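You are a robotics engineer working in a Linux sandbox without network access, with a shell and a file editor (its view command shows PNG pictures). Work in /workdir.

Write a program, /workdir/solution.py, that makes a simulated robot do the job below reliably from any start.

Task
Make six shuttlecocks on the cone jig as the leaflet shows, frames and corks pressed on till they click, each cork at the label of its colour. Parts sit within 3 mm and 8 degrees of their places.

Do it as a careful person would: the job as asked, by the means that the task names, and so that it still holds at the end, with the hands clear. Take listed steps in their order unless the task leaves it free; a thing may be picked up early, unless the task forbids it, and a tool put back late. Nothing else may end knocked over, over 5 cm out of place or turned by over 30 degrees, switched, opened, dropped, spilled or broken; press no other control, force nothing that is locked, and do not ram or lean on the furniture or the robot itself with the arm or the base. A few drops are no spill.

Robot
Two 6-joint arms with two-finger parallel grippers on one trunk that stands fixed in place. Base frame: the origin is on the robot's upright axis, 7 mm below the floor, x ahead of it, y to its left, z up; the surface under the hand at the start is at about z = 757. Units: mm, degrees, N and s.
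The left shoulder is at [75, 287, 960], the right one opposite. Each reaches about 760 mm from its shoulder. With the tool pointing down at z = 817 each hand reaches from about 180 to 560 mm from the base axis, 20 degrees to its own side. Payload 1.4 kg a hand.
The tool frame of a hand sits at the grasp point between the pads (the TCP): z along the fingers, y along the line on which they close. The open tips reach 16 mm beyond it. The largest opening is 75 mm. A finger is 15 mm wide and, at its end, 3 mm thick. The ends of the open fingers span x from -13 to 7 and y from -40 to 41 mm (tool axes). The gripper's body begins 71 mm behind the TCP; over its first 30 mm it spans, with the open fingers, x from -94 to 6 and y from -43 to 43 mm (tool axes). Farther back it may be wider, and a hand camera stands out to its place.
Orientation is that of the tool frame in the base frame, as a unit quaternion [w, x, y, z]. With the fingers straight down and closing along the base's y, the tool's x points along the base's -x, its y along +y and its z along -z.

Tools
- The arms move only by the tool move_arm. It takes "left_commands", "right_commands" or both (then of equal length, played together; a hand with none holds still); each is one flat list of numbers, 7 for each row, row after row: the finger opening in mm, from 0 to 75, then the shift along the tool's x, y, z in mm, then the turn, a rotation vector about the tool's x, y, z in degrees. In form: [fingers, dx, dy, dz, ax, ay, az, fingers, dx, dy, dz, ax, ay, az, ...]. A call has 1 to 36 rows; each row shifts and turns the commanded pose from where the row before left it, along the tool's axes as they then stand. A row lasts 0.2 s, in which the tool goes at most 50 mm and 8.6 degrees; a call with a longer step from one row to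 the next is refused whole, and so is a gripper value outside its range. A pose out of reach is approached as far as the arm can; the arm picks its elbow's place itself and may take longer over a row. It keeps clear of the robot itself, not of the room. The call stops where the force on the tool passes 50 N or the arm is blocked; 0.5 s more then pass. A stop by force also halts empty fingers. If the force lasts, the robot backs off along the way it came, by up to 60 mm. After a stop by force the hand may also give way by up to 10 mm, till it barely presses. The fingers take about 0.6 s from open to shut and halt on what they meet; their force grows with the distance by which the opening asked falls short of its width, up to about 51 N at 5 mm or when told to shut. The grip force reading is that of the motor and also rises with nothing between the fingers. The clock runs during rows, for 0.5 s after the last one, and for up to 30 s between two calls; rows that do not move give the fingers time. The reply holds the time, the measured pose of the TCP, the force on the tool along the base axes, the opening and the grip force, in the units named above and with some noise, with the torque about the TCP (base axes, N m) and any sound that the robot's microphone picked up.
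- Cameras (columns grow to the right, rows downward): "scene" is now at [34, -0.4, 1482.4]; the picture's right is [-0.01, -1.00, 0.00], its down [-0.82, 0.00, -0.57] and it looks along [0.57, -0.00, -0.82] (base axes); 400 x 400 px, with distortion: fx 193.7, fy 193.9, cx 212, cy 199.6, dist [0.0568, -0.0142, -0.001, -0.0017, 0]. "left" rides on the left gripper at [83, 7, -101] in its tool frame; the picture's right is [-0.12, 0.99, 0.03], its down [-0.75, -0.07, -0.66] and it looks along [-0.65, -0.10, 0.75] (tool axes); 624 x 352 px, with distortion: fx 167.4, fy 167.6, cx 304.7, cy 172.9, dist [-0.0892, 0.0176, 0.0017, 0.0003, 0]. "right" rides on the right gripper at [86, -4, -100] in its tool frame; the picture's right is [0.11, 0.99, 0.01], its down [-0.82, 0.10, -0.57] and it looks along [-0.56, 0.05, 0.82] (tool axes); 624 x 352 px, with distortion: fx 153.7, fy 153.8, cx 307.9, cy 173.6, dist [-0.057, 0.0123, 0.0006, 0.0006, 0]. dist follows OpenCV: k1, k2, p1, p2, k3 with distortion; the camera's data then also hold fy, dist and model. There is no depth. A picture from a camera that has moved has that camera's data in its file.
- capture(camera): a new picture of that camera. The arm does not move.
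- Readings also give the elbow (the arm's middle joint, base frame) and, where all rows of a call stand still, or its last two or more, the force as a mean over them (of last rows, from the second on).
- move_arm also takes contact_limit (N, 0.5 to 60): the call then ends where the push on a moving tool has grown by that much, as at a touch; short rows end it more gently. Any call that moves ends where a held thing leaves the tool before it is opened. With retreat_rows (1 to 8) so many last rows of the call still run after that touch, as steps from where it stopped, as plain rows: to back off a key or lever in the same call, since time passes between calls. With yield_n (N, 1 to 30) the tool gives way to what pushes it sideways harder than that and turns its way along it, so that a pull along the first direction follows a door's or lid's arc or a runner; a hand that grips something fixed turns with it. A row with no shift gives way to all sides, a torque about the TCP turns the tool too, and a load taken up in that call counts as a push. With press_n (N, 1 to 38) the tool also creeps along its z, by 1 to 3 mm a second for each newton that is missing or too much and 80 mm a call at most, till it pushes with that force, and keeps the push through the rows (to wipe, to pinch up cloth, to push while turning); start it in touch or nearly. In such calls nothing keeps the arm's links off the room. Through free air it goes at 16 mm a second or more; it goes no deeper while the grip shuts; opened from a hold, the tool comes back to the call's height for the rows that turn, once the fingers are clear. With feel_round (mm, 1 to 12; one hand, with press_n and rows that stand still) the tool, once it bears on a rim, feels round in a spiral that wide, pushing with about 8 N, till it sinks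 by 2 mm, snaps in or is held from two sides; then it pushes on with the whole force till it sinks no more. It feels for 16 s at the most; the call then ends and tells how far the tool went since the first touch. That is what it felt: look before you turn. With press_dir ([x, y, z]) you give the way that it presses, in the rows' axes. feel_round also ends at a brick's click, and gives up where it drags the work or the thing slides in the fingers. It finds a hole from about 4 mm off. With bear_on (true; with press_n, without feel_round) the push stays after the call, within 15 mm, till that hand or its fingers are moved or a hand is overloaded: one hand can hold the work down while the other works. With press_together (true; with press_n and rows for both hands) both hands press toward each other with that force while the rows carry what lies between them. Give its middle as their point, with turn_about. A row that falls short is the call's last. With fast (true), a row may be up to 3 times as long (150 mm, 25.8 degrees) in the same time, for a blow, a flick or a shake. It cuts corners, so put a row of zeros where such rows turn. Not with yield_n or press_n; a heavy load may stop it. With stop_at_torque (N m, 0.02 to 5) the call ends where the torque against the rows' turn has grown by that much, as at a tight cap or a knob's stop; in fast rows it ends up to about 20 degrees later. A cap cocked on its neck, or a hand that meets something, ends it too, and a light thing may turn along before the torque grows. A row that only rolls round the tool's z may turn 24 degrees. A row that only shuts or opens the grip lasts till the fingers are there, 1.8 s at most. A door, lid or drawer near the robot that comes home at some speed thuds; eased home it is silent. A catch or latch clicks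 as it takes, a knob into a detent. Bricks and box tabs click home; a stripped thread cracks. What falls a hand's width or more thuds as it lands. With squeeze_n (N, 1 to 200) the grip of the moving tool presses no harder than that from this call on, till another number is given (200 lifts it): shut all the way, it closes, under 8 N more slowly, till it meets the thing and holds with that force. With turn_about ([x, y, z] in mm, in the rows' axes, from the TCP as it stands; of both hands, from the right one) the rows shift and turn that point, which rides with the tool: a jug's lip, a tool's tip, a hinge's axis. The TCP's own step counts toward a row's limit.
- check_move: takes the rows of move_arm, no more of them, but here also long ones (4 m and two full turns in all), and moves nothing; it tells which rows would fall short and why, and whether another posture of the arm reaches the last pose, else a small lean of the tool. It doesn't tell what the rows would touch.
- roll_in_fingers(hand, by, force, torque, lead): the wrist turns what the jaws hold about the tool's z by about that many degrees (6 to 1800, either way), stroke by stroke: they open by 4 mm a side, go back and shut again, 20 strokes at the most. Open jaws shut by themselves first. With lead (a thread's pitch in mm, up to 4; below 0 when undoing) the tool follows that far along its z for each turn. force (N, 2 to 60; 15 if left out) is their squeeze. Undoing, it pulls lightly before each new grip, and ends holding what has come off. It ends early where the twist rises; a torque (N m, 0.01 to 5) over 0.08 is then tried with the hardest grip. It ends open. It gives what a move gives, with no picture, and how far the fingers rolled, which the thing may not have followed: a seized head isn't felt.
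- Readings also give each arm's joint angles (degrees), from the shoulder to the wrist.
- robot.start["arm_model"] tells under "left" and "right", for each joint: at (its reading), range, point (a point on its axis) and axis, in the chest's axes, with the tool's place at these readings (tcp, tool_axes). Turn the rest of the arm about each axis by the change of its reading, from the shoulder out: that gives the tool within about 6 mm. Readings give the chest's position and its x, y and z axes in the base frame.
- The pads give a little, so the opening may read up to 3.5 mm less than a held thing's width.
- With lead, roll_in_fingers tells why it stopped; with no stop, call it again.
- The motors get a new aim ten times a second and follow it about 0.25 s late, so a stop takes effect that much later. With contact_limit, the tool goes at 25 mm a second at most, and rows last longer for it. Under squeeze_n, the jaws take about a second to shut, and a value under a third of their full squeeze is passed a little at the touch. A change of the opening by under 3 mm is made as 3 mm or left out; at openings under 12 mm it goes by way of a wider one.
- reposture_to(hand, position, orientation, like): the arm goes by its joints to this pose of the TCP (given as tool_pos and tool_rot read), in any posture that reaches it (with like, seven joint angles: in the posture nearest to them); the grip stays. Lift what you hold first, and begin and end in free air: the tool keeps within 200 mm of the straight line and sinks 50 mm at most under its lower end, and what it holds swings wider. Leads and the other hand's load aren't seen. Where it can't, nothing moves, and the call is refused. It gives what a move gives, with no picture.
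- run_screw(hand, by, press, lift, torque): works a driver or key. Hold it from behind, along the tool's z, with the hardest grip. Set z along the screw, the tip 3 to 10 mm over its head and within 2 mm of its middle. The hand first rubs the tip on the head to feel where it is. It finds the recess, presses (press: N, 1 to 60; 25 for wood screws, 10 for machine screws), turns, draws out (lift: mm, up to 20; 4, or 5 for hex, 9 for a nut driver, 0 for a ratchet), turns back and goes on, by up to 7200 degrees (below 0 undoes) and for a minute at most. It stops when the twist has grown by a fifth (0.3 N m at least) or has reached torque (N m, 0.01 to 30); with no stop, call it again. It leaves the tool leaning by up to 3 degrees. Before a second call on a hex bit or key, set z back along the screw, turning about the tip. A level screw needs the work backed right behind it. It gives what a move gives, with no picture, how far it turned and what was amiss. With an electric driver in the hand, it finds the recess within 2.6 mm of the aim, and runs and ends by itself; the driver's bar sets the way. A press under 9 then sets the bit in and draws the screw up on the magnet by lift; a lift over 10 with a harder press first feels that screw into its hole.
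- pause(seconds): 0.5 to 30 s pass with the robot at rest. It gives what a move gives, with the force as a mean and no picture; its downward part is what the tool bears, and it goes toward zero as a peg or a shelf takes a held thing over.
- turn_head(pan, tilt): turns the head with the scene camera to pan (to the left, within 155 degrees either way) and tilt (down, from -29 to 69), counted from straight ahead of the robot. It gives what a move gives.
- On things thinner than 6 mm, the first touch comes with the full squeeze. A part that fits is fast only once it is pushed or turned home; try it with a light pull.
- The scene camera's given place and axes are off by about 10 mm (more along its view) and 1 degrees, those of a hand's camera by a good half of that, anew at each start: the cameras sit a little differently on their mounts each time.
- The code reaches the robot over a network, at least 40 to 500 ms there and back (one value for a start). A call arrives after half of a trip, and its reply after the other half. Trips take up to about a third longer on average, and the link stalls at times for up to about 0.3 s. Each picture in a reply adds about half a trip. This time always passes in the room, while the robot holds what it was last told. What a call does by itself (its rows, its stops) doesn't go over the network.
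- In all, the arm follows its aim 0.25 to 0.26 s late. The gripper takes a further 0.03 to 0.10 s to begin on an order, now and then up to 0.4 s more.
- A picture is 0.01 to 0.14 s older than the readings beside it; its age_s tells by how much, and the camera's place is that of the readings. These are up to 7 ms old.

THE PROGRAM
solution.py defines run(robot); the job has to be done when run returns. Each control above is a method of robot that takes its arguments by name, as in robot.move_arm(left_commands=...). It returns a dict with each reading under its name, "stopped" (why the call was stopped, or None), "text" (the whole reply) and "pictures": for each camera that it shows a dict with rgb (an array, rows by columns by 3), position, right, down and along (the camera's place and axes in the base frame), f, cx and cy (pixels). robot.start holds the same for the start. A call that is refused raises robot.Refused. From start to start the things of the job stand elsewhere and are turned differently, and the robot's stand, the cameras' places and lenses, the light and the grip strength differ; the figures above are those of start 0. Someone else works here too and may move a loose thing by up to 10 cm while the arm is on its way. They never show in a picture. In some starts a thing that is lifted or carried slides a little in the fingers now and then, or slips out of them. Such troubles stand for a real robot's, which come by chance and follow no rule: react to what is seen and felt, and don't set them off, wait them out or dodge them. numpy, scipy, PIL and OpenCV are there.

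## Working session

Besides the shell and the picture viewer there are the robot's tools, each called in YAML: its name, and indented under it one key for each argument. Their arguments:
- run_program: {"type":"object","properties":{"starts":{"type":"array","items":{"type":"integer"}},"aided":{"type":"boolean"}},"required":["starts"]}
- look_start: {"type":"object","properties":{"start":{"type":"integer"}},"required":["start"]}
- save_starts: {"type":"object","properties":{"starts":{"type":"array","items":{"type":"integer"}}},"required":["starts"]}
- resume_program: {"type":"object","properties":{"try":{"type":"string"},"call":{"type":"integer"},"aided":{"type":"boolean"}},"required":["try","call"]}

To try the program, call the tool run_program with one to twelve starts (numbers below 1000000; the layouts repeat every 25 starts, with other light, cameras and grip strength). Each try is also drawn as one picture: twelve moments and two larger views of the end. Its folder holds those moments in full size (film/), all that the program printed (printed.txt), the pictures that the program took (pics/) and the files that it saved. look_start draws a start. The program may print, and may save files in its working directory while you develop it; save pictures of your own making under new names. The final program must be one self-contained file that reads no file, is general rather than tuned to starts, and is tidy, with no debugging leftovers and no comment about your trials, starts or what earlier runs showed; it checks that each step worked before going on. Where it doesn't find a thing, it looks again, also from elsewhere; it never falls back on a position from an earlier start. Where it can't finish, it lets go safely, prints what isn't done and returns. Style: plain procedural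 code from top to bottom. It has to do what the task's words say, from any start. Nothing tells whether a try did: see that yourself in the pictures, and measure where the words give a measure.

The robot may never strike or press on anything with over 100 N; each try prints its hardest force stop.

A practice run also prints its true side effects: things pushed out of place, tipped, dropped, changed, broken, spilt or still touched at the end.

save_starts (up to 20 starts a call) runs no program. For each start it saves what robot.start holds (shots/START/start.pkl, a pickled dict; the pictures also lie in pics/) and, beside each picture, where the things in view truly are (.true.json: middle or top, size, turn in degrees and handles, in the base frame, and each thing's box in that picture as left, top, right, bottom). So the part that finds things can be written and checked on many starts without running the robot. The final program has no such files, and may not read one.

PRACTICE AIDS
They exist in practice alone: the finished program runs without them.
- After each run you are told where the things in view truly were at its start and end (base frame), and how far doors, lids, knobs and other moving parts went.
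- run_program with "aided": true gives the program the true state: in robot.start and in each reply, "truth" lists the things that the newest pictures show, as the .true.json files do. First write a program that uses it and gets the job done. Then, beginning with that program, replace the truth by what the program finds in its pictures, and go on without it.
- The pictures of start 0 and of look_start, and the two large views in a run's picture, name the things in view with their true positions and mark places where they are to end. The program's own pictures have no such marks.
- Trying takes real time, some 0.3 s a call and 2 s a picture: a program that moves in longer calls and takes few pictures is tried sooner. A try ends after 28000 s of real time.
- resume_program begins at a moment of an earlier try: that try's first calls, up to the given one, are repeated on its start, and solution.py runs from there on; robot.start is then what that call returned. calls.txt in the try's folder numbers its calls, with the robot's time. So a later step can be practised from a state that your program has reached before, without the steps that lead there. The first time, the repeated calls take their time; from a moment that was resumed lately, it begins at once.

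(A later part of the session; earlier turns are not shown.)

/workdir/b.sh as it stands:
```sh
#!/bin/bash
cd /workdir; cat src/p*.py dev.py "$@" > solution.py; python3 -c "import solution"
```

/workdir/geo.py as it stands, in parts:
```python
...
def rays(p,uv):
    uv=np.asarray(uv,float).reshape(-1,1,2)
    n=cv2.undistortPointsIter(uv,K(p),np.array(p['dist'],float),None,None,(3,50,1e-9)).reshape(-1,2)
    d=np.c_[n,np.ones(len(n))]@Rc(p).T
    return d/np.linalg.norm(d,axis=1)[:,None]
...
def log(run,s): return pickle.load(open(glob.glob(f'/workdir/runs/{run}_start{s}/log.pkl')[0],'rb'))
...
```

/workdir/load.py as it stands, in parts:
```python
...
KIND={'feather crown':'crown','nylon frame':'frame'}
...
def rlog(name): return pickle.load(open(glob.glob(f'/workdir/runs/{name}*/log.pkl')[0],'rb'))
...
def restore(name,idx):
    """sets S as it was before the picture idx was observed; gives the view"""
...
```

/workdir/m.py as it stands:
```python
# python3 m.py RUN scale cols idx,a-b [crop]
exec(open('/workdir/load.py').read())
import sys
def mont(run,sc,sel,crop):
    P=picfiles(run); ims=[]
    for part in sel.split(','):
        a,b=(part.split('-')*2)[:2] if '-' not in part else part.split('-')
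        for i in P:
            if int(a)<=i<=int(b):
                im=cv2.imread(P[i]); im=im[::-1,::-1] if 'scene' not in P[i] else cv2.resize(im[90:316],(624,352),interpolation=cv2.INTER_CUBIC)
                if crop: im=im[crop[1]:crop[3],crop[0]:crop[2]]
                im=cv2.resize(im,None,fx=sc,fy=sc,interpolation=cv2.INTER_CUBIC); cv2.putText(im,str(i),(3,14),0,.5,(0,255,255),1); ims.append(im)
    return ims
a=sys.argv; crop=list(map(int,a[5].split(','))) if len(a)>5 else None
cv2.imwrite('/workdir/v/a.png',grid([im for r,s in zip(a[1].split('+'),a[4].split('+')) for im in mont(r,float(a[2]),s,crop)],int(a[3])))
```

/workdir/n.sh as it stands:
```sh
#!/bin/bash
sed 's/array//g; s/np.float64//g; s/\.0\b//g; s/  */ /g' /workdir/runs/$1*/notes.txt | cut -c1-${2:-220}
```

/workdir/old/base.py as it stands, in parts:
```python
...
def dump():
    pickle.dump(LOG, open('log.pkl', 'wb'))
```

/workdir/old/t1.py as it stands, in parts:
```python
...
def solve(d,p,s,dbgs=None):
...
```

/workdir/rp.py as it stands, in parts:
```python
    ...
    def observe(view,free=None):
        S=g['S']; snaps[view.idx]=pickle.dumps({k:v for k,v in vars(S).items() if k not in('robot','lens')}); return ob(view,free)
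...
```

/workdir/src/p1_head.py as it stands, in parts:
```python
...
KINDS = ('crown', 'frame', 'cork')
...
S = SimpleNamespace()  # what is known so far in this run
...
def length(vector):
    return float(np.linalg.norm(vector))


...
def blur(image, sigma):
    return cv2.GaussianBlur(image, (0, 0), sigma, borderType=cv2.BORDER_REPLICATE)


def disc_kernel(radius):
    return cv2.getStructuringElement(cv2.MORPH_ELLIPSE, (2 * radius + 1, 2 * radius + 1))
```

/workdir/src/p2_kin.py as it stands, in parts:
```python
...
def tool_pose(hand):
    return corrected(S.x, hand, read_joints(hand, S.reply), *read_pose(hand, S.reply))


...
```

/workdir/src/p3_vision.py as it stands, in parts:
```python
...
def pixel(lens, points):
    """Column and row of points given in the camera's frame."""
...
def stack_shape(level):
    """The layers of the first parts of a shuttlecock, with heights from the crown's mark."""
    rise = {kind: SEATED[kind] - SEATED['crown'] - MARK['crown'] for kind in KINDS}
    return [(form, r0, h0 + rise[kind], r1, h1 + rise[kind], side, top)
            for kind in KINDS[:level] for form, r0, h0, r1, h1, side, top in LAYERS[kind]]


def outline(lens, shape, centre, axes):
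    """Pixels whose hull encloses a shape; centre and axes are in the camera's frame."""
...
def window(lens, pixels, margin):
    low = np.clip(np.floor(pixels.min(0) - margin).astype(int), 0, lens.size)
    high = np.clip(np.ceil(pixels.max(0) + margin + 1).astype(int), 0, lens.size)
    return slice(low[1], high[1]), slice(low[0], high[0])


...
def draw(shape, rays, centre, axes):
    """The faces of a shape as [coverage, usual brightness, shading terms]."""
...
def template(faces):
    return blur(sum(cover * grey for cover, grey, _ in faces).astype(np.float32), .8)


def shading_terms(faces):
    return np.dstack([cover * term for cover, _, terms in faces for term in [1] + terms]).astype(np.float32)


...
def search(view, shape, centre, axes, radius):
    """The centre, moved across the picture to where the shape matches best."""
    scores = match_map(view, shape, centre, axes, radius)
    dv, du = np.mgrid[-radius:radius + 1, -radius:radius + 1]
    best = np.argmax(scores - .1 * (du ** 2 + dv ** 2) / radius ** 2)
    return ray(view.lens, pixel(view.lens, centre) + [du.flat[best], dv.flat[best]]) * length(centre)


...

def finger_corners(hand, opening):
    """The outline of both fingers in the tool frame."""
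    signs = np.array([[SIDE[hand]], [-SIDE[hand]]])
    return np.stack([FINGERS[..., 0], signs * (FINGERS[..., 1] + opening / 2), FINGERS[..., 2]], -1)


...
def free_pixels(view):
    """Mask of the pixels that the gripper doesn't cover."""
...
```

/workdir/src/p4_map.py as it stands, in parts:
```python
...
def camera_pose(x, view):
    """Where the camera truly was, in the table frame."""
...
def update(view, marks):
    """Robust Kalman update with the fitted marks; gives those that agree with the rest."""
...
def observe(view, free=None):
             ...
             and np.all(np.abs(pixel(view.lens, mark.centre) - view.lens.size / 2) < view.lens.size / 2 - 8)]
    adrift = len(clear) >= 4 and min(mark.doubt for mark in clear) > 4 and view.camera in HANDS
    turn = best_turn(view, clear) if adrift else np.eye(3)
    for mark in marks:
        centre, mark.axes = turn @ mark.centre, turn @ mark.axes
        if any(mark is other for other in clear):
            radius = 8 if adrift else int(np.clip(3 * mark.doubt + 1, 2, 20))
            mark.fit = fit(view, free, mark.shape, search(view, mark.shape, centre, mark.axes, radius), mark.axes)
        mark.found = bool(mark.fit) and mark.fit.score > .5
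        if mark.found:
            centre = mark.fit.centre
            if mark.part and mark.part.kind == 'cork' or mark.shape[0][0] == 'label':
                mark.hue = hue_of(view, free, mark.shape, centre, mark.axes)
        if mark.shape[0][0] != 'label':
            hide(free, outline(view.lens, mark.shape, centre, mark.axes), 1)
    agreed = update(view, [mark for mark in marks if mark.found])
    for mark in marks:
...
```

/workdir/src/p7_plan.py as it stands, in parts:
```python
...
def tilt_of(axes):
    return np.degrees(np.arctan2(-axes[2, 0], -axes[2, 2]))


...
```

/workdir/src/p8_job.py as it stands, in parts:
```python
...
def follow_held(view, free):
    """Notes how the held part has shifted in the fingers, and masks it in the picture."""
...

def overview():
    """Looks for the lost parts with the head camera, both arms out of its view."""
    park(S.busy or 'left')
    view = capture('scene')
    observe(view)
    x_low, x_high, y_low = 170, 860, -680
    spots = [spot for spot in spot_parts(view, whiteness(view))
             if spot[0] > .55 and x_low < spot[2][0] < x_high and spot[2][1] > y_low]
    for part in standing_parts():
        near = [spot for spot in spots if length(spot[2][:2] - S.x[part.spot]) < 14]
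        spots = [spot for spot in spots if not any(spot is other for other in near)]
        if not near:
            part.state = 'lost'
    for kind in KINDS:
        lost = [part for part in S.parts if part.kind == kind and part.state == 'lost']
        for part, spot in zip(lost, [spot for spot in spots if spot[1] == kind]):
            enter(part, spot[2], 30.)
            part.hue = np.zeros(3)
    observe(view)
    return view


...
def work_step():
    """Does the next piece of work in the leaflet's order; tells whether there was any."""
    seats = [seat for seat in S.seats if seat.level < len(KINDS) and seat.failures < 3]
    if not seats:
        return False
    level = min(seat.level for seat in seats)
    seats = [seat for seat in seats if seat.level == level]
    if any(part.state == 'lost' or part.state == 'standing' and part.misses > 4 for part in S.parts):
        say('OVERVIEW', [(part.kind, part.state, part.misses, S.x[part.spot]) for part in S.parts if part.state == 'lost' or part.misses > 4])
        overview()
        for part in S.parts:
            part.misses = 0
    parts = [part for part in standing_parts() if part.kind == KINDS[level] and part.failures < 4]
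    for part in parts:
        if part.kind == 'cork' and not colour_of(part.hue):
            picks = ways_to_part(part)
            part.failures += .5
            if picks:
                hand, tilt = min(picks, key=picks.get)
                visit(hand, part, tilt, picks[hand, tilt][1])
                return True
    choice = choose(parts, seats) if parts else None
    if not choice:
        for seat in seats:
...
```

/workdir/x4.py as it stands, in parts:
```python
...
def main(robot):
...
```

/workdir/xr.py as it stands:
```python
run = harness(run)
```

```bash
cd /workdir && cat > t21.py <<'EOF'
exec(open('load.py').read())
def coarse(view,free,shape,centre,axes,mm,k):
    lens=view.lens; g=max(.6,mm*lens.f/length(centre))
    area=window(lens,outline(lens,shape,centre,axes),3+2*g)
    faces=draw(shape,lens.rays[area],centre,axes)
    near=cv2.dilate((sum(f[0] for f in faces)>.3).astype(np.uint8),disc_kernel(int(2+1.5*g)))*free[area]
    m=near.astype(np.float32)[...,None]
    if near.sum()<30: return np.nan
    def band(im): return (blur(im*m,g)/(blur(m,g)[...,None]+1e-6)-blur(im*m,k*g)/(blur(m,k*g)[...,None]+1e-6))[near>0].astype(float)
    B=band(blur(shading_terms(faces),.7)); y=band((view.chroma if shape[0][0]=='label' else view.rgb)[area])
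    c=np.linalg.solve(B.T@B+.02*np.eye(B.shape[1]),B.T@y)
    t=band(np.dstack([template(faces)]*2))[:,0]
    return 1-((y-B@c)**2).sum()/(y**2).sum(), t@y[:,0]/length(t)/length(y[:,0])
_fit=fit; rows=[]; rng=np.random.default_rng(0)
def name(shape): return {('skirt',4):'crown',('skirt',2):'cone',('ring',5):'frame',('drum',2):'cork',('label',1):'label',('skirt',9):'st2',('skirt',11):'st3'}[shape[0][0],len(shape)]
def rec(tag,view,free,shape,r):
    if r:
        a=coarse(view,free,shape,r.centre,r.axes,2.,4)
        if a==a: rows.append((tag,name(shape),length(r.centre),r.score,*a,cur))
def fit(view,free,shape,c,a,**k):
    r=_fit(view,free,shape,c,a,**k)
    if view.camera!='scene' and length(c)<330:
        rec('true',view,free,shape,r)
        if name(shape) in KINDS and rng.random()<.6:
            t=rng.random()*7; c2=c+a@np.array([np.cos(t),np.sin(t),0])*rng.uniform(25,60)
            if c2[2]>.4*length(c2) and np.all(np.abs(pixel(view.lens,c2)-view.lens.size/2)<view.lens.size/2-8): rec('false',view,free,shape,_fit(view,free,shape,search(view,shape,c2,a,4),a))
        if name(shape) in('crown','st2') and rng.random()<.5 and len(shape)+0 and abs(c@a[:,2]+camera_pose(S.x,view)[0][2]-50)<6:
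            s2=stack_shape(2 if name(shape)=='crown' else 3); rec('more',view,free,s2,_fit(view,free,s2,c,a))
    return r
for n in ('015_start6','015_start1'):
    I=[i for i in restore(n,None) if 20<i<50 or i>655]
    for i in I: v=restore(n,i); cur=i; f=free_pixels(v); (follow_held(v,f) if S.held else 0); observe(v,f)
pickle.dump(rows,open('/tmp/rows.pkl','wb'))
np.set_printoptions(precision=2)
for k in ('crown','frame','cork','cone','label','st2','st3'):
    for tag in ('true','false','more'):
        A=np.array([r[2:] for r in rows if r[:2]==(tag,k)])
        if len(A):
            q=[0,2,10,50] if tag=='true' else [50,90,98,100]
            print(k,tag,len(A),'old',np.percentile(A[:,1],q),'coarse',np.percentile(A[:,2],q),'corr',np.percentile(A[:,3],q))
EOF
time python3 t21.py
```

```text
crown true 211 old [0.32 0.36 0.55 0.73] coarse [0.58 0.62 0.71 0.84] corr [0.31 0.43 0.64 0.81]
crown false 120 old [0.12 0.3  0.61 0.79] coarse [0.25 0.51 0.65 0.8 ] corr [0.05 0.27 0.47 0.69]
frame true 135 old [0.53 0.57 0.65 0.83] coarse [0.73 0.82 0.89 0.94] corr [0.81 0.85 0.88 0.92]
frame false 73 old [0.06 0.22 0.39 0.45] coarse [0.26 0.48 0.57 0.64] corr [0.02 0.24 0.3  0.33]
cork true 64 old [0.22 0.74 0.83 0.9 ] coarse [0.78 0.94 0.95 0.98] corr [0.33 0.5  0.58 0.77]
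cork false 35 old [0.05 0.2  0.84 0.89] coarse [0.21 0.54 0.98 0.99] corr [0.15 0.38 0.59 0.88]
cone true 96 old [0.3  0.4  0.47 0.66] coarse [0.48 0.5  0.61 0.79] corr [0.   0.1  0.45 0.78]
label true 162 old [0.36 0.43 0.5  0.68] coarse [0.68 0.73 0.83 0.9 ] corr [-0.98 -0.97 -0.95 -0.86]
st2 true 77 old [0.37 0.39 0.47 0.65] coarse [0.48 0.5  0.63 0.85] corr [0.34 0.39 0.6  0.83]
st2 more 76 old [0.55 0.76 0.85 0.87] coarse [0.77 0.88 0.9  0.92] corr [0.65 0.76 0.81 0.83]
st3 true 1 old [0.72 0.72 0.72 0.72] coarse [0.93 0.93 0.93 0.93] corr [0.89 0.89 0.89 0.89]
st3 more 37 old [0.51 0.71 0.72 0.75] coarse [0.77 0.85 0.89 0.92] corr [0.63 0.71 0.78 0.81]
real	0m55.279s
user	1m48.079s
sys	0m0.358s
```

```bash
cd /workdir && python3 - <<'EOF'
import re
def sub(f,a,b,n=1):
    s=open(f).read(); assert s.count(a)>=1,(f,a); open(f,'w').write(s.replace(a,b) if n==0 else s.replace(a,b,n))
open('ed.py','w').write('''def sub(f,a,b):
    f=__import__('glob').glob('/workdir/src/'+f+'*')[0] if f[0]=='p' else f
    s=open(f).read(); assert s.count(a)==1,(f,s.count(a),a); open(f,'w').write(s.replace(a,b))
''')
sub('src/p4_map.py',"mark.found = bool(mark.fit) and mark.fit.score > .5","mark.found = recognised(mark.shape, mark.fit)")
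sub('src/p3_vision.py',"def finger_corners(",'''def recognised(shape, match):
    """Whether a fit is good enough; close up, feathers and print show that the models lack."""
    return bool(match) and match.score > min(.5, length(match.centre) / (19 * shape[0][1]))


def finger_corners(''')
sub('src/p8_job.py',"    if any(part.state == 'lost' or part.state == 'standing' and part.misses > 4 for part in S.parts):",
"    if any(part.state == 'lost' and part.failures < 2 or part.state == 'standing' and part.misses > 4 for part in S.parts):")
sub('src/p8_job.py',"""        overview()
        for part in S.parts:
            part.misses = 0
""","""        for part in S.parts:
            part.failures += .5 * (part.state == 'lost')
        overview()
        for part in S.parts:
            part.misses = 0
""")
EOF
cat > dev.py <<'EOF'
# ---------------------------------------------------------------- development harness
import pickle, traceback, time
np.set_printoptions(suppress=True, linewidth=200, precision=1)
class Rec:
    def __init__(s, robot):
        s.robot, s.start, s.Refused, s.log, s.truth = robot, robot.start, robot.Refused, [], None
        s.note('start', {}, robot.start)
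    def note(s, name, kw, r):
        d = dict(r); d['pictures'] = {c: {k: v for k, v in p.items() if k != 'rgb'} for c, p in (r.get('pictures') or {}).items()}
        if r.get('truth'): s.truth = r['truth']
        s.log.append((name, kw, d))
        if r.get('stopped'): say('STOP', r['stopped'][:70])
        if name == 'move_arm' and 'out of reach' in r['text']: say('REACH')
        heard = r.get('text', '').partition('heard')[2][:30].split('\n')[0]
        if heard and 'snap' not in heard: say('HEARD', heard)
    def __getattr__(s, name):
        def call(**kw):
            r = getattr(s.robot, name)(**kw); s.note(name, kw, r); return r
        return call
NOTES, SNAPS = [], {}
def say(*a):
    NOTES.append('[%d] ' % (len(S.robot.log) - 1) + ' '.join('%.2f' % v if isinstance(v, (float, np.floating)) else str(v) for v in a))
_capture = capture
def capture(camera):
    view = _capture(camera)
    SNAPS[len(S.robot.log) - 1] = pickle.dumps({k: v for k, v in vars(S).items() if k not in ('robot', 'lens')})
    return view
def harness(main):
    def run(robot):
        rec = Rec(robot); t0 = time.time()
        try: main(rec)
        except Exception: NOTES.append(traceback.format_exc()); print(NOTES[-1][-600:])
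        say('END', time.time() - t0, time.process_time())
        pickle.dump(rec.log, open('log.pkl', 'wb')); pickle.dump(SNAPS, open('snaps.pkl', 'wb')); open('notes.txt', 'w').write('\n'.join(NOTES) + '\n')
    return run
EOF
./b.sh xr.py
```

```text
(no output)
```

run_program:
  starts: [0,1,2,3,4,5,7,8]
  aided: true

```text
start 0: the program ran to its end; ended at 1306 s after 560 calls; force stops 0; side effects: none; picture: runs/016_start0/film.png
truly, at the start (base frame, mm): feather crown middle [332.0, -172.0, 777.0], turned 72.0 degrees; feather crown middle [730.0, 280.0, 777.0], turned 27.0 degrees; feather crown middle [388.0, 275.0, 777.0], turned 166.0 degrees; feather crown middle [337.0, -264.0, 777.0], turned -21.0 degrees; feather crown middle [598.0, 70.0, 777.0], turned 123.0 degrees; feather crown middle [528.0, 377.0, 777.0], turned 80.0 degrees; nylon frame middle [524.0, 220.0, 777.0], turned 136.0 degrees; green-striped cork middle [415.0, -333.0, 768.0], turned -113.0 degrees; nylon frame middle [248.0, -191.0, 777.0], turned 53.0 degrees; green-striped cork middle [466.0, -246.0, 768.0], turned -54.0 degrees; nylon frame middle [324.0, -89.0, 777.0], turned 7.0 degrees; blue-striped cork middle [346.0, -336.0, 768.0], turned 29.0 degrees; nylon frame middle [294.0, 161.0, 777.0], turned 49.0 degrees; blue-striped cork middle [571.0, -222.0, 768.0], turned 80.0 degrees; nylon frame middle [602.0, -60.0, 777.0], turned 76.0 degrees; red-striped cork middle [552.0, -459.0, 768.0], turned 119.0 degrees
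truly, at the end (base frame, mm): feather crown middle [421.0, 38.0, 791.0], turned 89.0 degrees; feather crown middle [510.0, 36.0, 791.0], turned 0.0 degrees; feather crown middle [511.0, 131.0, 791.0], turned 144.0 degrees; feather crown middle [509.0, -59.0, 791.0], turned 2.0 degrees; feather crown middle [419.0, -57.0, 791.0], turned 97.0 degrees; feather crown middle [422.0, 132.0, 791.0], turned 46.0 degrees; nylon frame middle [422.0, 132.0, 827.0], turned 119.0 degrees; green-striped cork middle [422.0, 132.0, 853.0], turned -59.0 degrees; nylon frame middle [511.0, 131.0, 827.0], turned 102.0 degrees; green-striped cork middle [511.0, 131.0, 853.0], turned 26.0 degrees; nylon frame middle [510.0, 36.0, 827.0], turned 33.0 degrees; blue-striped cork middle [421.0, 38.0, 853.0], turned 77.0 degrees; nylon frame middle [509.0, -59.0, 827.0], turned 15.0 degrees; blue-striped cork middle [510.0, 36.0, 853.0], turned 107.0 degrees; nylon frame middle [421.0, 38.0, 827.0], turned 60.0 degrees; red-striped cork middle [509.0, -59.0, 853.0], turned 164.0 degrees

start 1: the program ran to its end; ended at 2044 s after 845 calls; force stops 0; side effects: none; picture: runs/016_start1/film.png
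truly, at the start (base frame, mm): feather crown middle [300.0, 345.0, 779.0], turned 119.0 degrees; feather crown middle [477.0, 264.0, 779.0], turned 166.0 degrees; feather crown middle [292.0, 19.0, 779.0], turned 93.0 degrees; feather crown middle [310.0, 159.0, 779.0], turned -140.0 degrees; feather crown middle [642.0, 282.0, 779.0], turned 90.0 degrees; feather crown middle [363.0, -150.0, 779.0], turned -139.0 degrees; nylon frame middle [302.0, -74.0, 779.0], turned 78.0 degrees; green-striped cork middle [475.0, -333.0, 770.0], turned -84.0 degrees; nylon frame middle [304.0, -193.0, 779.0], turned -144.0 degrees; green-striped cork middle [318.0, -309.0, 770.0], turned 26.0 degrees; nylon frame middle [360.0, -249.0, 779.0], turned 80.0 degrees; blue-striped cork middle [413.0, -369.0, 770.0], turned -174.0 degrees; nylon frame middle [594.0, 376.0, 779.0], turned 82.0 degrees; blue-striped cork middle [354.0, -456.0, 770.0], turned -18.0 degrees; nylon frame middle [438.0, -144.0, 779.0], turned 6.0 degrees; red-striped cork middle [540.0, -399.0, 770.0], turned -39.0 degrees
truly, at the end (base frame, mm): feather crown middle [529.0, 130.0, 794.0], turned 90.0 degrees; feather crown middle [436.0, 138.0, 794.0], turned 144.0 degrees; feather crown middle [477.0, -203.0, 779.0], turned 76.0 degrees; feather crown middle [513.0, -68.0, 794.0], turned -172.0 degrees; feather crown middle [521.0, 31.0, 794.0], turned 61.0 degrees; feather crown middle [419.0, -60.0, 794.0], turned -131.0 degrees; nylon frame middle [436.0, 138.0, 832.0], turned 112.0 degrees; green-striped cork middle [436.0, 138.0, 859.0], turned -31.0 degrees; nylon frame middle [521.0, 31.0, 832.0], turned -110.0 degrees; green-striped cork middle [529.0, 130.0, 859.0], turned 116.0 degrees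; nylon frame middle [419.0, -60.0, 832.0], turned 105.0 degrees; blue-striped cork middle [521.0, 31.0, 859.0], turned -128.0 degrees; nylon frame middle [529.0, 130.0, 832.0], turned 55.0 degrees; blue-striped cork middle [354.0, -456.0, 770.0], turned -18.0 degrees; nylon frame middle [477.0, -203.0, 817.0], turned -5.0 degrees; red-striped cork middle [513.0, -68.0, 859.0], turned -4.0 degrees
Not done: the near cone at the blue label lacks: frame, cork.

start 2: the program ran to its end; ended at 1167 s after 553 calls; force stops 0; side effects: none; picture: runs/016_start2/film.png
truly, at the start (base frame, mm): feather crown middle [445.0, -274.0, 770.0], turned -156.0 degrees; feather crown middle [311.0, 379.0, 770.0], turned -154.0 degrees; feather crown middle [341.0, 180.0, 770.0], turned -154.0 degrees; feather crown middle [468.0, -194.0, 770.0], turned -53.0 degrees; feather crown middle [321.0, 262.0, 770.0], turned 44.0 degrees; feather crown middle [615.0, 395.0, 770.0], turned 119.0 degrees; nylon frame middle [352.0, -186.0, 770.0], turned 24.0 degrees; green-striped cork middle [581.0, -438.0, 761.0], turned -76.0 degrees; nylon frame middle [310.0, -273.0, 770.0], turned -142.0 degrees; green-striped cork middle [315.0, -442.0, 761.0], turned 119.0 degrees; nylon frame middle [491.0, 314.0, 770.0], turned 23.0 degrees; blue-striped cork middle [358.0, -396.0, 761.0], turned 64.0 degrees; nylon frame middle [352.0, 40.0, 770.0], turned -66.0 degrees; blue-striped cork middle [609.0, -318.0, 761.0], turned -101.0 degrees; nylon frame middle [624.0, -164.0, 770.0], turned -118.0 degrees; red-striped cork middle [549.0, -377.0, 761.0], turned 144.0 degrees
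truly, at the end (base frame, mm): feather crown middle [474.0, -59.0, 785.0], turned -121.0 degrees; feather crown middle [480.0, 141.0, 785.0], turned 167.0 degrees; feather crown middle [574.0, 139.0, 785.0], turned -147.0 degrees; feather crown middle [569.0, -62.0, 785.0], turned -44.0 degrees; feather crown middle [477.0, 41.0, 785.0], turned 24.0 degrees; feather crown middle [572.0, 39.0, 785.0], turned 82.0 degrees; nylon frame middle [572.0, 39.0, 823.0], turned 56.0 degrees; green-striped cork middle [480.0, 141.0, 851.0], turned -14.0 degrees; nylon frame middle [474.0, -59.0, 823.0], turned -117.0 degrees; green-striped cork middle [574.0, 139.0, 851.0], turned -132.0 degrees; nylon frame middle [574.0, 139.0, 823.0], turned 3.0 degrees; blue-striped cork middle [477.0, 41.0, 851.0], turned 122.0 degrees; nylon frame middle [480.0, 141.0, 823.0], turned -43.0 degrees; blue-striped cork middle [572.0, 39.0, 851.0], turned -64.0 degrees; nylon frame middle [477.0, 41.0, 823.0], turned -93.0 degrees; red-striped cork middle [474.0, -59.0, 851.0], turned -176.0 degrees

start 3: the program ran to its end; ended at 946 s after 438 calls; force stops 0; side effects: none; picture: runs/016_start3/film.png
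truly, at the start (base frame, mm): feather crown middle [294.0, 140.0, 772.0], turned -115.0 degrees; feather crown middle [426.0, 286.0, 772.0], turned -79.0 degrees; feather crown middle [271.0, -124.0, 772.0], turned 162.0 degrees; feather crown middle [525.0, -184.0, 772.0], turned -84.0 degrees; feather crown middle [523.0, 257.0, 772.0], turned -169.0 degrees; feather crown middle [701.0, 335.0, 772.0], turned 60.0 degrees; nylon frame middle [336.0, -167.0, 772.0], turned -148.0 degrees; green-striped cork middle [622.0, -235.0, 764.0], turned -89.0 degrees; nylon frame middle [345.0, -271.0, 772.0], turned -161.0 degrees; green-striped cork middle [375.0, -370.0, 764.0], turned 25.0 degrees; nylon frame middle [302.0, 259.0, 772.0], turned -115.0 degrees; blue-striped cork middle [359.0, -320.0, 764.0], turned -135.0 degrees; nylon frame middle [448.0, -307.0, 772.0], turned -74.0 degrees; blue-striped cork middle [268.0, -373.0, 764.0], turned 47.0 degrees; nylon frame middle [445.0, -156.0, 772.0], turned -2.0 degrees; red-striped cork middle [514.0, -438.0, 764.0], turned -115.0 degrees
truly, at the end (base frame, mm): feather crown middle [509.0, -64.0, 786.0], turned -152.0 degrees; feather crown middle [513.0, 117.0, 786.0], turned -92.0 degrees; feather crown middle [424.0, -62.0, 786.0], turned 179.0 degrees; feather crown middle [426.0, 28.0, 786.0], turned -56.0 degrees; feather crown middle [511.0, 27.0, 786.0], turned 155.0 degrees; feather crown middle [429.0, 119.0, 786.0], turned 33.0 degrees; nylon frame middle [511.0, 27.0, 820.0], turned -118.0 degrees; green-striped cork middle [429.0, 119.0, 845.0], turned -45.0 degrees; nylon frame middle [426.0, 28.0, 820.0], turned -126.0 degrees; green-striped cork middle [513.0, 117.0, 845.0], turned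 128.0 degrees; nylon frame middle [429.0, 119.0, 820.0], turned -132.0 degrees; blue-striped cork middle [359.0, -320.0, 764.0], turned -135.0 degrees; nylon frame middle [424.0, -62.0, 820.0], turned -40.0 degrees; blue-striped cork middle [426.0, 28.0, 845.0], turned 159.0 degrees; nylon frame middle [509.0, -64.0, 820.0], turned 5.0 degrees; red-striped cork middle [424.0, -62.0, 845.0], turned -64.0 degrees
Not done: the far cone at the blue label lacks: cork.

start 4: the program ran to its end; ended at 1092 s after 485 calls; force stops 0; side effects: none; picture: runs/016_start4/film.png
truly, at the start (base frame, mm): feather crown middle [342.0, 232.0, 769.0], turned -137.0 degrees; feather crown middle [434.0, 405.0, 769.0], turned 128.0 degrees; feather crown middle [623.0, -128.0, 769.0], turned -147.0 degrees; feather crown middle [529.0, -233.0, 769.0], turned 124.0 degrees; feather crown middle [500.0, 261.0, 769.0], turned 160.0 degrees; feather crown middle [641.0, 205.0, 769.0], turned 84.0 degrees; nylon frame middle [322.0, -76.0, 769.0], turned -96.0 degrees; green-striped cork middle [417.0, -258.0, 761.0], turned -12.0 degrees; nylon frame middle [303.0, -152.0, 769.0], turned -116.0 degrees; green-striped cork middle [357.0, -312.0, 761.0], turned 9.0 degrees; nylon frame middle [398.0, -93.0, 769.0], turned 178.0 degrees; blue-striped cork middle [593.0, -252.0, 761.0], turned -17.0 degrees; nylon frame middle [448.0, -111.0, 769.0], turned -39.0 degrees; blue-striped cork middle [698.0, -297.0, 761.0], turned -3.0 degrees; nylon frame middle [316.0, 44.0, 769.0], turned -56.0 degrees; red-striped cork middle [528.0, -315.0, 761.0], turned -171.0 degrees
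truly, at the end (base frame, mm): feather crown middle [551.0, 81.0, 782.0], turned -149.0 degrees; feather crown middle [554.0, 170.0, 782.0], turned 98.0 degrees; feather crown middle [463.0, -5.0, 782.0], turned -127.0 degrees; feather crown middle [466.0, 84.0, 782.0], turned 158.0 degrees; feather crown middle [469.0, 173.0, 782.0], turned 150.0 degrees; feather crown middle [548.0, -9.0, 782.0], turned 64.0 degrees; nylon frame middle [554.0, 170.0, 816.0], turned -55.0 degrees; green-striped cork middle [554.0, 170.0, 841.0], turned 68.0 degrees; nylon frame middle [469.0, 173.0, 816.0], turned -63.0 degrees; green-striped cork middle [469.0, 173.0, 841.0], turned 95.0 degrees; nylon frame middle [551.0, 81.0, 816.0], turned -158.0 degrees; blue-striped cork middle [466.0, 84.0, 841.0], turned 15.0 degrees; nylon frame middle [463.0, -5.0, 816.0], turned -35.0 degrees; blue-striped cork middle [551.0, 81.0, 841.0], turned 77.0 degrees; nylon frame middle [466.0, 84.0, 816.0], turned -40.0 degrees; red-striped cork middle [463.0, -5.0, 841.0], turned -137.0 degrees

start 5: the program ran to its end; ended at 3828 s after 1613 calls; force stops 0; side effects: batch crown on the floor; picture: runs/016_start5/film.png
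truly, at the start (base frame, mm): feather crown middle [367.0, -40.0, 760.0], turned 16.0 degrees; feather crown middle [417.0, 110.0, 760.0], turned -27.0 degrees; feather crown middle [592.0, 178.0, 760.0], turned -2.0 degrees; feather crown middle [508.0, -177.0, 760.0], turned 94.0 degrees; feather crown middle [550.0, 278.0, 760.0], turned 84.0 degrees; feather crown middle [760.0, 312.0, 760.0], turned 137.0 degrees; nylon frame middle [497.0, 337.0, 760.0], turned 165.0 degrees; green-striped cork middle [478.0, -323.0, 752.0], turned -140.0 degrees; nylon frame middle [397.0, -342.0, 760.0], turned 10.0 degrees; green-striped cork middle [360.0, -280.0, 752.0], turned 12.0 degrees; nylon frame middle [433.0, -141.0, 760.0], turned -20.0 degrees; blue-striped cork middle [426.0, -420.0, 752.0], turned -13.0 degrees; nylon frame middle [407.0, -268.0, 760.0], turned -102.0 degrees; blue-striped cork middle [672.0, -420.0, 752.0], turned 64.0 degrees; nylon frame middle [593.0, -227.0, 760.0], turned -34.0 degrees; red-striped cork middle [480.0, -474.0, 752.0], turned -112.0 degrees
truly, at the end (base frame, mm): feather crown middle [607.0, -3.0, 774.0], turned 11.0 degrees; feather crown middle [521.0, -87.0, 774.0], turned -51.0 degrees; feather crown middle [612.0, 85.0, 774.0], turned -7.0 degrees; feather crown middle [524.0, 0.0, 774.0], turned 105.0 degrees; feather crown middle [527.0, 89.0, 774.0], turned 66.0 degrees; nylon frame middle [527.0, 89.0, 807.0], turned 139.0 degrees; green-striped cork middle [612.0, 85.0, 832.0], turned -69.0 degrees; nylon frame middle [521.0, -87.0, 807.0], turned 40.0 degrees; green-striped cork middle [527.0, 89.0, 832.0], turned 45.0 degrees; nylon frame middle [612.0, 85.0, 807.0], turned 9.0 degrees; blue-striped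 cork middle [524.0, 0.0, 832.0], turned 36.0 degrees; nylon frame middle [524.0, 0.0, 807.0], turned -75.0 degrees; blue-striped cork middle [607.0, -3.0, 832.0], turned 103.0 degrees; nylon frame middle [607.0, -3.0, 807.0], turned -8.0 degrees; red-striped cork middle [521.0, -87.0, 832.0], turned -65.0 degrees; nylon frame middle [604.0, -282.0, 760.0], turned 8.0 degrees
Not done: the far cone at the red label lacks: crown, frame, cork.

start 7: the program ran to its end; ended at 1260 s after 496 calls; force stops 0; side effects: none; picture: runs/016_start7/film.png
truly, at the start (base frame, mm): feather crown middle [327.0, 18.0, 766.0], turned 135.0 degrees; feather crown middle [321.0, 347.0, 766.0], turned 77.0 degrees; feather crown middle [428.0, 268.0, 766.0], turned -28.0 degrees; feather crown middle [419.0, -197.0, 766.0], turned -16.0 degrees; feather crown middle [624.0, 238.0, 766.0], turned -16.0 degrees; feather crown middle [720.0, 374.0, 766.0], turned -126.0 degrees; nylon frame middle [361.0, -95.0, 766.0], turned -6.0 degrees; green-striped cork middle [298.0, -349.0, 758.0], turned 13.0 degrees; nylon frame middle [311.0, -170.0, 766.0], turned -126.0 degrees; green-striped cork middle [484.0, -401.0, 758.0], turned -143.0 degrees; nylon frame middle [466.0, -149.0, 766.0], turned -4.0 degrees; blue-striped cork middle [402.0, -319.0, 758.0], turned 136.0 degrees; nylon frame middle [537.0, 306.0, 766.0], turned 166.0 degrees; blue-striped cork middle [509.0, -279.0, 758.0], turned -127.0 degrees; nylon frame middle [558.0, -132.0, 766.0], turned -18.0 degrees; red-striped cork middle [352.0, -417.0, 758.0], turned 17.0 degrees
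truly, at the end (base frame, mm): feather crown middle [560.0, 147.0, 780.0], turned 166.0 degrees; feather crown middle [471.0, 59.0, 780.0], turned 36.0 degrees; feather crown middle [469.0, -31.0, 780.0], turned -54.0 degrees; feather crown middle [555.0, -35.0, 780.0], turned -14.0 degrees; feather crown middle [557.0, 56.0, 780.0], turned -35.0 degrees; feather crown middle [474.0, 150.0, 780.0], turned -153.0 degrees; nylon frame middle [474.0, 150.0, 814.0], turned 28.0 degrees; green-striped cork middle [474.0, 150.0, 840.0], turned 101.0 degrees; nylon frame middle [557.0, 56.0, 814.0], turned -91.0 degrees; green-striped cork middle [560.0, 147.0, 840.0], turned -49.0 degrees; nylon frame middle [469.0, -31.0, 814.0], turned 14.0 degrees; blue-striped cork middle [557.0, 56.0, 840.0], turned -150.0 degrees; nylon frame middle [560.0, 147.0, 814.0], turned 148.0 degrees; blue-striped cork middle [471.0, 59.0, 840.0], turned -88.0 degrees; nylon frame middle [555.0, -35.0, 814.0], turned -11.0 degrees; red-striped cork middle [469.0, -31.0, 840.0], turned 72.0 degrees

start 8: the program ran to its end; ended at 710 s after 330 calls; force stops 0; side effects: none; picture: runs/016_start8/film.png
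truly, at the start (base frame, mm): feather crown middle [444.0, -273.0, 778.0], turned -176.0 degrees; feather crown middle [405.0, 347.0, 778.0], turned -39.0 degrees; feather crown middle [328.0, 69.0, 778.0], turned 41.0 degrees; feather crown middle [540.0, 309.0, 778.0], turned -31.0 degrees; feather crown middle [647.0, 186.0, 778.0], turned 149.0 degrees; feather crown middle [409.0, 212.0, 778.0], turned -91.0 degrees; nylon frame middle [303.0, -225.0, 778.0], turned -99.0 degrees; green-striped cork middle [283.0, -295.0, 769.0], turned -158.0 degrees; nylon frame middle [368.0, -292.0, 778.0], turned -16.0 degrees; green-striped cork middle [321.0, -545.0, 769.0], turned 9.0 degrees; nylon frame middle [332.0, -168.0, 778.0], turned -102.0 degrees; blue-striped cork middle [380.0, -436.0, 769.0], turned 17.0 degrees; nylon frame middle [334.0, -59.0, 778.0], turned -71.0 degrees; blue-striped cork middle [290.0, -424.0, 769.0], turned -49.0 degrees; nylon frame middle [613.0, -296.0, 778.0], turned -163.0 degrees; red-striped cork middle [418.0, -361.0, 769.0], turned 123.0 degrees
truly, at the end (base frame, mm): feather crown middle [528.0, -125.0, 793.0], turned -152.0 degrees; feather crown middle [445.0, -13.0, 793.0], turned -85.0 degrees; feather crown middle [433.0, -114.0, 793.0], turned 9.0 degrees; feather crown middle [551.0, 76.0, 793.0], turned -56.0 degrees; feather crown middle [539.0, -24.0, 793.0], turned 126.0 degrees; feather crown middle [457.0, 87.0, 793.0], turned -103.0 degrees; nylon frame middle [303.0, -225.0, 778.0], turned -99.0 degrees; green-striped cork middle [457.0, 87.0, 860.0], turned -167.0 degrees; nylon frame middle [445.0, -13.0, 832.0], turned 19.0 degrees; green-striped cork middle [321.0, -545.0, 769.0], turned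 9.0 degrees; nylon frame middle [332.0, -168.0, 778.0], turned -102.0 degrees; blue-striped cork middle [445.0, -13.0, 860.0], turned 75.0 degrees; nylon frame middle [457.0, 87.0, 832.0], turned -45.0 degrees; blue-striped cork middle [290.0, -424.0, 769.0], turned -49.0 degrees; nylon frame middle [528.0, -125.0, 832.0], turned -144.0 degrees; red-striped cork middle [433.0, -114.0, 860.0], turned 159.0 degrees
Not done: the far cone at the green label lacks: frame, cork.
Not done: the far cone at the blue label lacks: frame, cork.
```

```bash
cd /workdir && cat > nn.sh <<'EOF'
#!/bin/bash
# unusual notes only
/workdir/n.sh $1 | sed "s/[][,()']//g; s/  */ /g" | grep -vE '^[0-9]+ (peck 0|fitted|pick|press [0-9.]+ True|set down)' | cut -c1-${2:-130}
EOF
chmod +x nn.sh; for s in 0 2 3 4 7 8; do echo == $s; ./nn.sh 016_start$s | head -24; done
```

```text
== 0
228 STOP stopped in row 4 right hand: the arm was blocked; the commanded pose
228 press 33.00 False 4.5 -0.1 -0.2 -3.5 -3.31 33.6 0.00 stopped in row 4 right hand: the arm was blocked; the commanded pose is n
244 STOP stopped in row 4 right hand: the arm was blocked; the commanded pose
244 press 33.00 False 1.2 -1.3 -0.2 -3.92 -2.24 34.73 0.00 stopped in row 4 right hand: the arm was blocked; the commanded pose is
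262 STOP stopped in row 4 right hand: the arm was blocked; the commanded pose
262 press 33.00 False 2.7 0.2 -0.4 -4.09 -2.74 33.89 0.00 stopped in row 4 right hand: the arm was blocked; the commanded pose is 
297 OVERVIEW frame lost 2 386. -200.9
435 peck 1 -0.8 0. 8.5 0.2 -0.5 1.2
515 peck 1 -0.6 0.2 9.7 -0.1 1. 5.7
523 peck 2 -0.6 -1.7 5.6 -0.8 -0.9 1.1
560 END 971.14 69.91
== 2
133 OVERVIEW frame lost 2 350.3 36.6
317 peck 1 -1.4 -1.1 7.7 0.9 0. 5.7
321 peck 2 -0.1 -0.6 8.6 0.4 -0.6 5.8
327 peck 3 0.1 0.1 8.6 1.5 -0.5 6. 
331 peck 4 -0.7 -0.6 11.9 -0.2 -0.2 6. 
335 peck 5 0.7 -0.1 10.1 1.2 -0.2 6. 
339 peck 6 0.1 1. 11.3 0.9 1. 6.3
343 peck 7 0.1 -1.3 11. -0.3 -1. 6.2
347 peck 8 0.9 0.3 7.5 1. 0.5 1.8
374 peck 1 -0.2 0.1 12.1 0.5 -1.1 7.4
380 peck 2 0.3 -0.2 10.3 -1.5 -1.2 3.5
387 press 27.00 False -11.9 -0.1 -20. -2.76 -1.1 24.97 0.99 None
404 press 27.00 False -11.6 -0.1 -20.7 -0.17 0.52 25.61 0.94 None
422 peck 1 1.8 -1.1 11. -1.2 0.2 -0.2
553 END 911.78 72.37
== 3
43 OVERVIEW crown lost 2 516.2 263.1
438 END 713.16 49.51
== 4
51 OVERVIEW crown lost 2 637.1 -123.3
296 peck 1 -0.6 -0.6 9.5 -1.1 -0.9 2.2
368 OVERVIEW cork lost 2 690.2 -299.2
485 END 816.31 51.87
== 7
85 OVERVIEW crown lost 2 423.3 -191.2
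403 peck 1 0.8 0.3 9.6 -1.2 0.9 2.1
496 END 922.39 62.83
== 8
319 peck 1 0.4 0.5 10.5 -0.2 -1.3 1.9
330 END 529.88 43.31
```

```bash
cd /workdir && for s in 1 5; do echo == $s; ./nn.sh 016_start$s | grep -vE 'peck ([3-9]|[12][0-9])' | head -50; done
```

```text
== 1
63 peck 1 0.6 0.6 9.1 -0.3 1.1 4.5
67 peck 2 -0.1 0. 10.9 1.2 0.1 -1.1
87 peck 1 -0.6 0.1 7.8 2. -1. 3.1
95 peck 2 -0.1 -0.2 9.2 1.8 -1.3 0.1
234 press 39.00 False -5.1 -4.5 -12.3 -3.55 -3.13 39.04 0.00 None
251 press 39.00 False -5.1 -3.6 -11.6 -0.39 0.83 39.12 0.00 None
268 press 39.00 False -4.5 -4.4 -11.9 -2.33 -1.53 39.4 0.00 None
279 OVERVIEW frame lost 3 468.6 -195.4
301 OVERVIEW frame lost 0 468.6 -195.4
323 OVERVIEW frame lost 0 468.6 -195.4
325 OVERVIEW frame lost 0 468.6 -195.4
343 peck 1 -0.6 -0.1 9.3 -0. 0.2 5.2
347 peck 2 0. -0.7 10.7 -0.2 -0.8 5.5
456 peck 1 0.6 -0.1 10.2 -0.2 -0. 5.3
464 peck 2 -1.3 -0.6 8.9 0.2 -1.5 5. 
583 peck 1 -0.5 -0.7 8.9 -0.5 -0.1 5.1
589 peck 2 -0.3 -0.2 9.5 0. -0. 5.5
731 peck 1 -0. -0.4 10.9 -0.3 -0.7 6. 
735 peck 2 0.8 -0.7 11.4 0.3 -0.5 1.5
767 peck 1 -0.4 0.6 9.4 -0.6 0.3 5.3
771 peck 2 0.1 -0.3 11. -0.6 0.2 5.6
806 peck 1 0.6 -1. 9.3 0.1 1.5 6.9
810 peck 2 -0.6 -0.5 10.4 0.9 0.5 6.4
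845 END 1772.93 164.43
== 5
42 peck 1 0.2 0.4 11.7 0. 0.5 10.9
46 peck 2 0.5 -0.1 12.1 -0.2 0.4 10.9
209 peck 1 -2.2 -0.6 7.2 -2.6 -0.2 6.8
217 peck 2 -2.2 -0.9 7.4 -3.1 -0.4 6.5
392 peck 1 1.4 -0.6 11.2 1. -0. 9.9
400 peck 2 1.5 -0.3 11.1 0.8 0.4 10. 
591 HEARD : thud
614 OVERVIEW crown standing 5 258.4 -18.2
635 OVERVIEW crown lost 0 258.4 -18.2
654 OVERVIEW crown lost 0 258.4 -18.2
677 peck 1 -0.1 -0.2 9.4 -1.2 -0.9 3.8
681 peck 2 0.5 0.2 11.5 1.8 -0. 9.5
794 OVERVIEW crown lost 0 258.4 -18.2
796 OVERVIEW crown lost 0 258.4 -18.2
947 peck 1 -0.6 -0.1 7.8 0.6 0.5 6.4
951 peck 2 -0.1 -0. 9.7 0.4 0.4 6.3
1076 peck 1 -0.5 -0. 8.2 0.5 0.3 6.9
1082 peck 2 -0.4 -0. 7.8 0.7 0.1 7. 
1217 peck 1 0.3 -0.3 9.7 1.6 0.1 7.2
1221 peck 2 0.2 0.2 10.7 1.5 0.3 6.7
1375 peck 1 0.6 -0.1 10.5 0.3 -0.2 6.4
1379 peck 2 0.4 -0.7 10. 0.9 -0.3 5.4
1470 peck 1 0.1 -0.2 8.8 0.1 0.8 5.1
1474 peck 2 -0.3 -1.1 7.9 -0.4 0.7 6.1
1613 END 3324.17 255.18
```

```bash
cd /workdir && cat > tr.py <<'EOF'
# python3 tr.py RUN a b : held part truth vs estimate at each picture
exec(open('/workdir/load.py').read())
import sys
np.set_printoptions(precision=1)
def kind_of(t): return 'cork' if 'cork' in t['name'] else KIND.get(t['name'])
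def load_run(n):
    L=rlog(n); D=os.path.dirname(glob.glob(f'/workdir/runs/{n}*/log.pkl')[0]); return L,pickle.load(open(D+'/snaps.pkl','rb'))
if __name__=='__main__':
    n,a,b=sys.argv[1],int(sys.argv[2]),int(sys.argv[3])
    L,SN=load_run(n)
    for i in range(a,min(b+1,len(L))):
        nm,kw,d=L[i]
        if nm=='capture' and kw['camera']!='scene':
            vars(S).update(pickle.loads(SN[i])); h=kw['camera']; p,R=tool_pose(h)
            T=[t for t in d.get('truth',[]) if kind_of(t)]
            T.sort(key=lambda t:length(np.array(t['middle'])-p-[0,0,750]))
            print(i,h[0],'tcp',p,'tilt %.0f'%tilt_of(R),'op',S.reply[h+'_opening'],'foot',(p+R@S.held.foot) if S.held else '-','|',' '.join('%s%s t%s'%(kind_of(t),np.array(t['middle']).astype(int),t.get('tilt')) for t in T[:2]))
        elif len(sys.argv)>4 and nm=='move_arm':
            h='left' if 'left_commands' in kw else 'right'
            print('   ',i,np.array(d[h+'_tool_pos']),np.array(d.get(h+'_mean force') or d[h+'_contact_force']),d[h+'_opening'],d['text'].partition('heard')[2][:12].strip(),(d['stopped'] or '')[:50])
EOF
python3 - <<'EOF'
exec(open('/workdir/load.py').read())
L=rlog('016_start5'); print(L[26][2]['truth'][0]); print(len(L[0][2]['truth']),[t['name'] for t in L[0][2]['truth']])
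EOF
python3 tr.py 016_start5 25 52; ./n.sh 016_start5 | head -3
```

```text
{'name': 'feather crown', 'centre': [367.0, -40.0, 760.0], 'size': [59.0, 59.0, 37.0], 'yaw': 16.0, 'tilt': 0, 'foot_top_z': [742.0, 779.0]}
16 ['feather crown', 'feather crown', 'feather crown', 'feather crown', 'feather crown', 'feather crown', 'nylon frame', 'green-striped cork', 'nylon frame', 'green-striped cork', 'nylon frame', 'blue-striped cork', 'nylon frame', 'blue-striped cork', 'nylon frame', 'red-striped cork']
[30] pick crown right 24 [418.7 111.2] off [-0.7 -0.1 -0.7]
[38] peck 0 [ 0.7 -0.2 12.2] [-0. 0. 11.]
[42] peck 1 [ 0.2 0.4 11.7] [ 0. 0.5 10.9]Traceback (most recent call last):
  File "/workdir/tr.py", line 16, in <module>
    T.sort(key=lambda t:length(np.array(t['middle'])-p-[0,0,750]))
    ~~~~~~^^^^^^^^^^^^^^^^^^^^^^^^^^^^^^^^^^^^^^^^^^^^^^^^^^^^^^^^
  File "/workdir/tr.py", line 16, in <lambda>
    T.sort(key=lambda t:length(np.array(t['middle'])-p-[0,0,750]))
                                        ~^^^^^^^^^^
KeyError: 'middle'
```

```bash
cd /workdir && sed -i "s/t\['middle'\]/t['centre']/g" tr.py && python3 tr.py 016_start5 25 50; python3 tr.py 016_start5 575 600;  python3 m.py 016_start5 2 4 27,29,32,35,37,39,585-600 232,110,392,270
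```

```text
27 r tcp [416.8 109.5  78.5] tilt 24 op 53.1 foot - | crown[417 110 760] t0 crown[367 -40 760] t0
29 r tcp [415.7 109.   54.8] tilt 24 op 53.1 foot - | crown[417 110 760] t0 crown[367 -40 760] t0
32 r tcp [415.8 109.3  41.6] tilt 24 op 38.0 foot - | crown[417 111 760] t0 crown[367 -40 760] t0
35 r tcp [601.2 -91.6  93.3] tilt 24 op 36.6 foot [603.9 -90.5  52. ] | crown[602 -90 804] t2 crown[ 508 -177  760] t0
37 r tcp [602.2 -91.4  65.6] tilt 24 op 36.6 foot [605.1 -90.3  24.3] | crown[607 -91 780] t2 crown[ 508 -177  760] t0
39 r tcp [603.2 -92.   65.6] tilt 24 op 36.6 foot [606.4 -90.7  24.3] | crown[607 -91 780] t2 crown[ 508 -177  760] t0
41 r tcp [604.2 -91.6  67.3] tilt 24 op 36.6 foot [607.4 -90.4  26. ] | crown[607 -91 780] t2 crown[ 508 -177  760] t0
43 r tcp [603.4 -91.6  65.5] tilt 24 op 36.6 foot [606.6 -90.3  24.2] | crown[607 -90 780] t2 crown[ 508 -177  760] t0
45 r tcp [604.1 -92.1  67.2] tilt 24 op 36.6 foot [607.4 -90.9  25.9] | crown[607 -91 780] t2 crown[ 508 -177  760] t0
47 r tcp [603.2 -91.7  65.5] tilt 24 op 36.6 foot [606.4 -90.6  24.2] | crown[607 -91 780] t2 crown[ 508 -177  760] t0
49 r tcp [604.4 -92.2  67.5] tilt 24 op 36.6 foot [607.7 -91.2  26.2] | crown[607 -90 780] t2 crown[ 508 -177  760] t0
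576 l tcp [608.9  90.3  84.8] tilt 31 op 53.1 foot - | crown[611  85 774] t0 crown[550 278 760] t0
578 l tcp [756.4 315.4 113.2] tilt 56 op 53.1 foot - | crown[760 312 760] t0 crown[550 278 760] t0
580 l tcp [756.8 315.5  54.8] tilt 56 op 53.1 foot - | crown[760 312 760] t0 crown[550 278 760] t0
584 l tcp [757.  315.2  42.2] tilt 56 op 36.6 foot - | crown[760 312 761] t0 crown[550 278 760] t0
588 l tcp [257.1 -11.1  65.3] tilt 56 op 36.6 foot [259.2 -19.   22.9] | crown[259 -22 786] t0 crown[320  76 760] t0
593 l tcp [254.7  -9.4  94.7] tilt 56 op 52.5 foot - | crown[320  76 760] t0 crown[367 -40 760] t0
596 r tcp [364.1 -40.4  77.1] tilt 36 op 53.5 foot - | crown[367 -40 760] t0 frame[ 433 -141  760] t0
598 r tcp [363.8 -40.8  54.1] tilt 36 op 53.5 foot - | crown[367 -40 760] t0 frame[ 433 -141  760] t0
600 r tcp [364.5 -39.4  55.4] tilt 36 op 53.5 foot - | crown[367 -40 760] t0 frame[ 433 -141  760] t0
```

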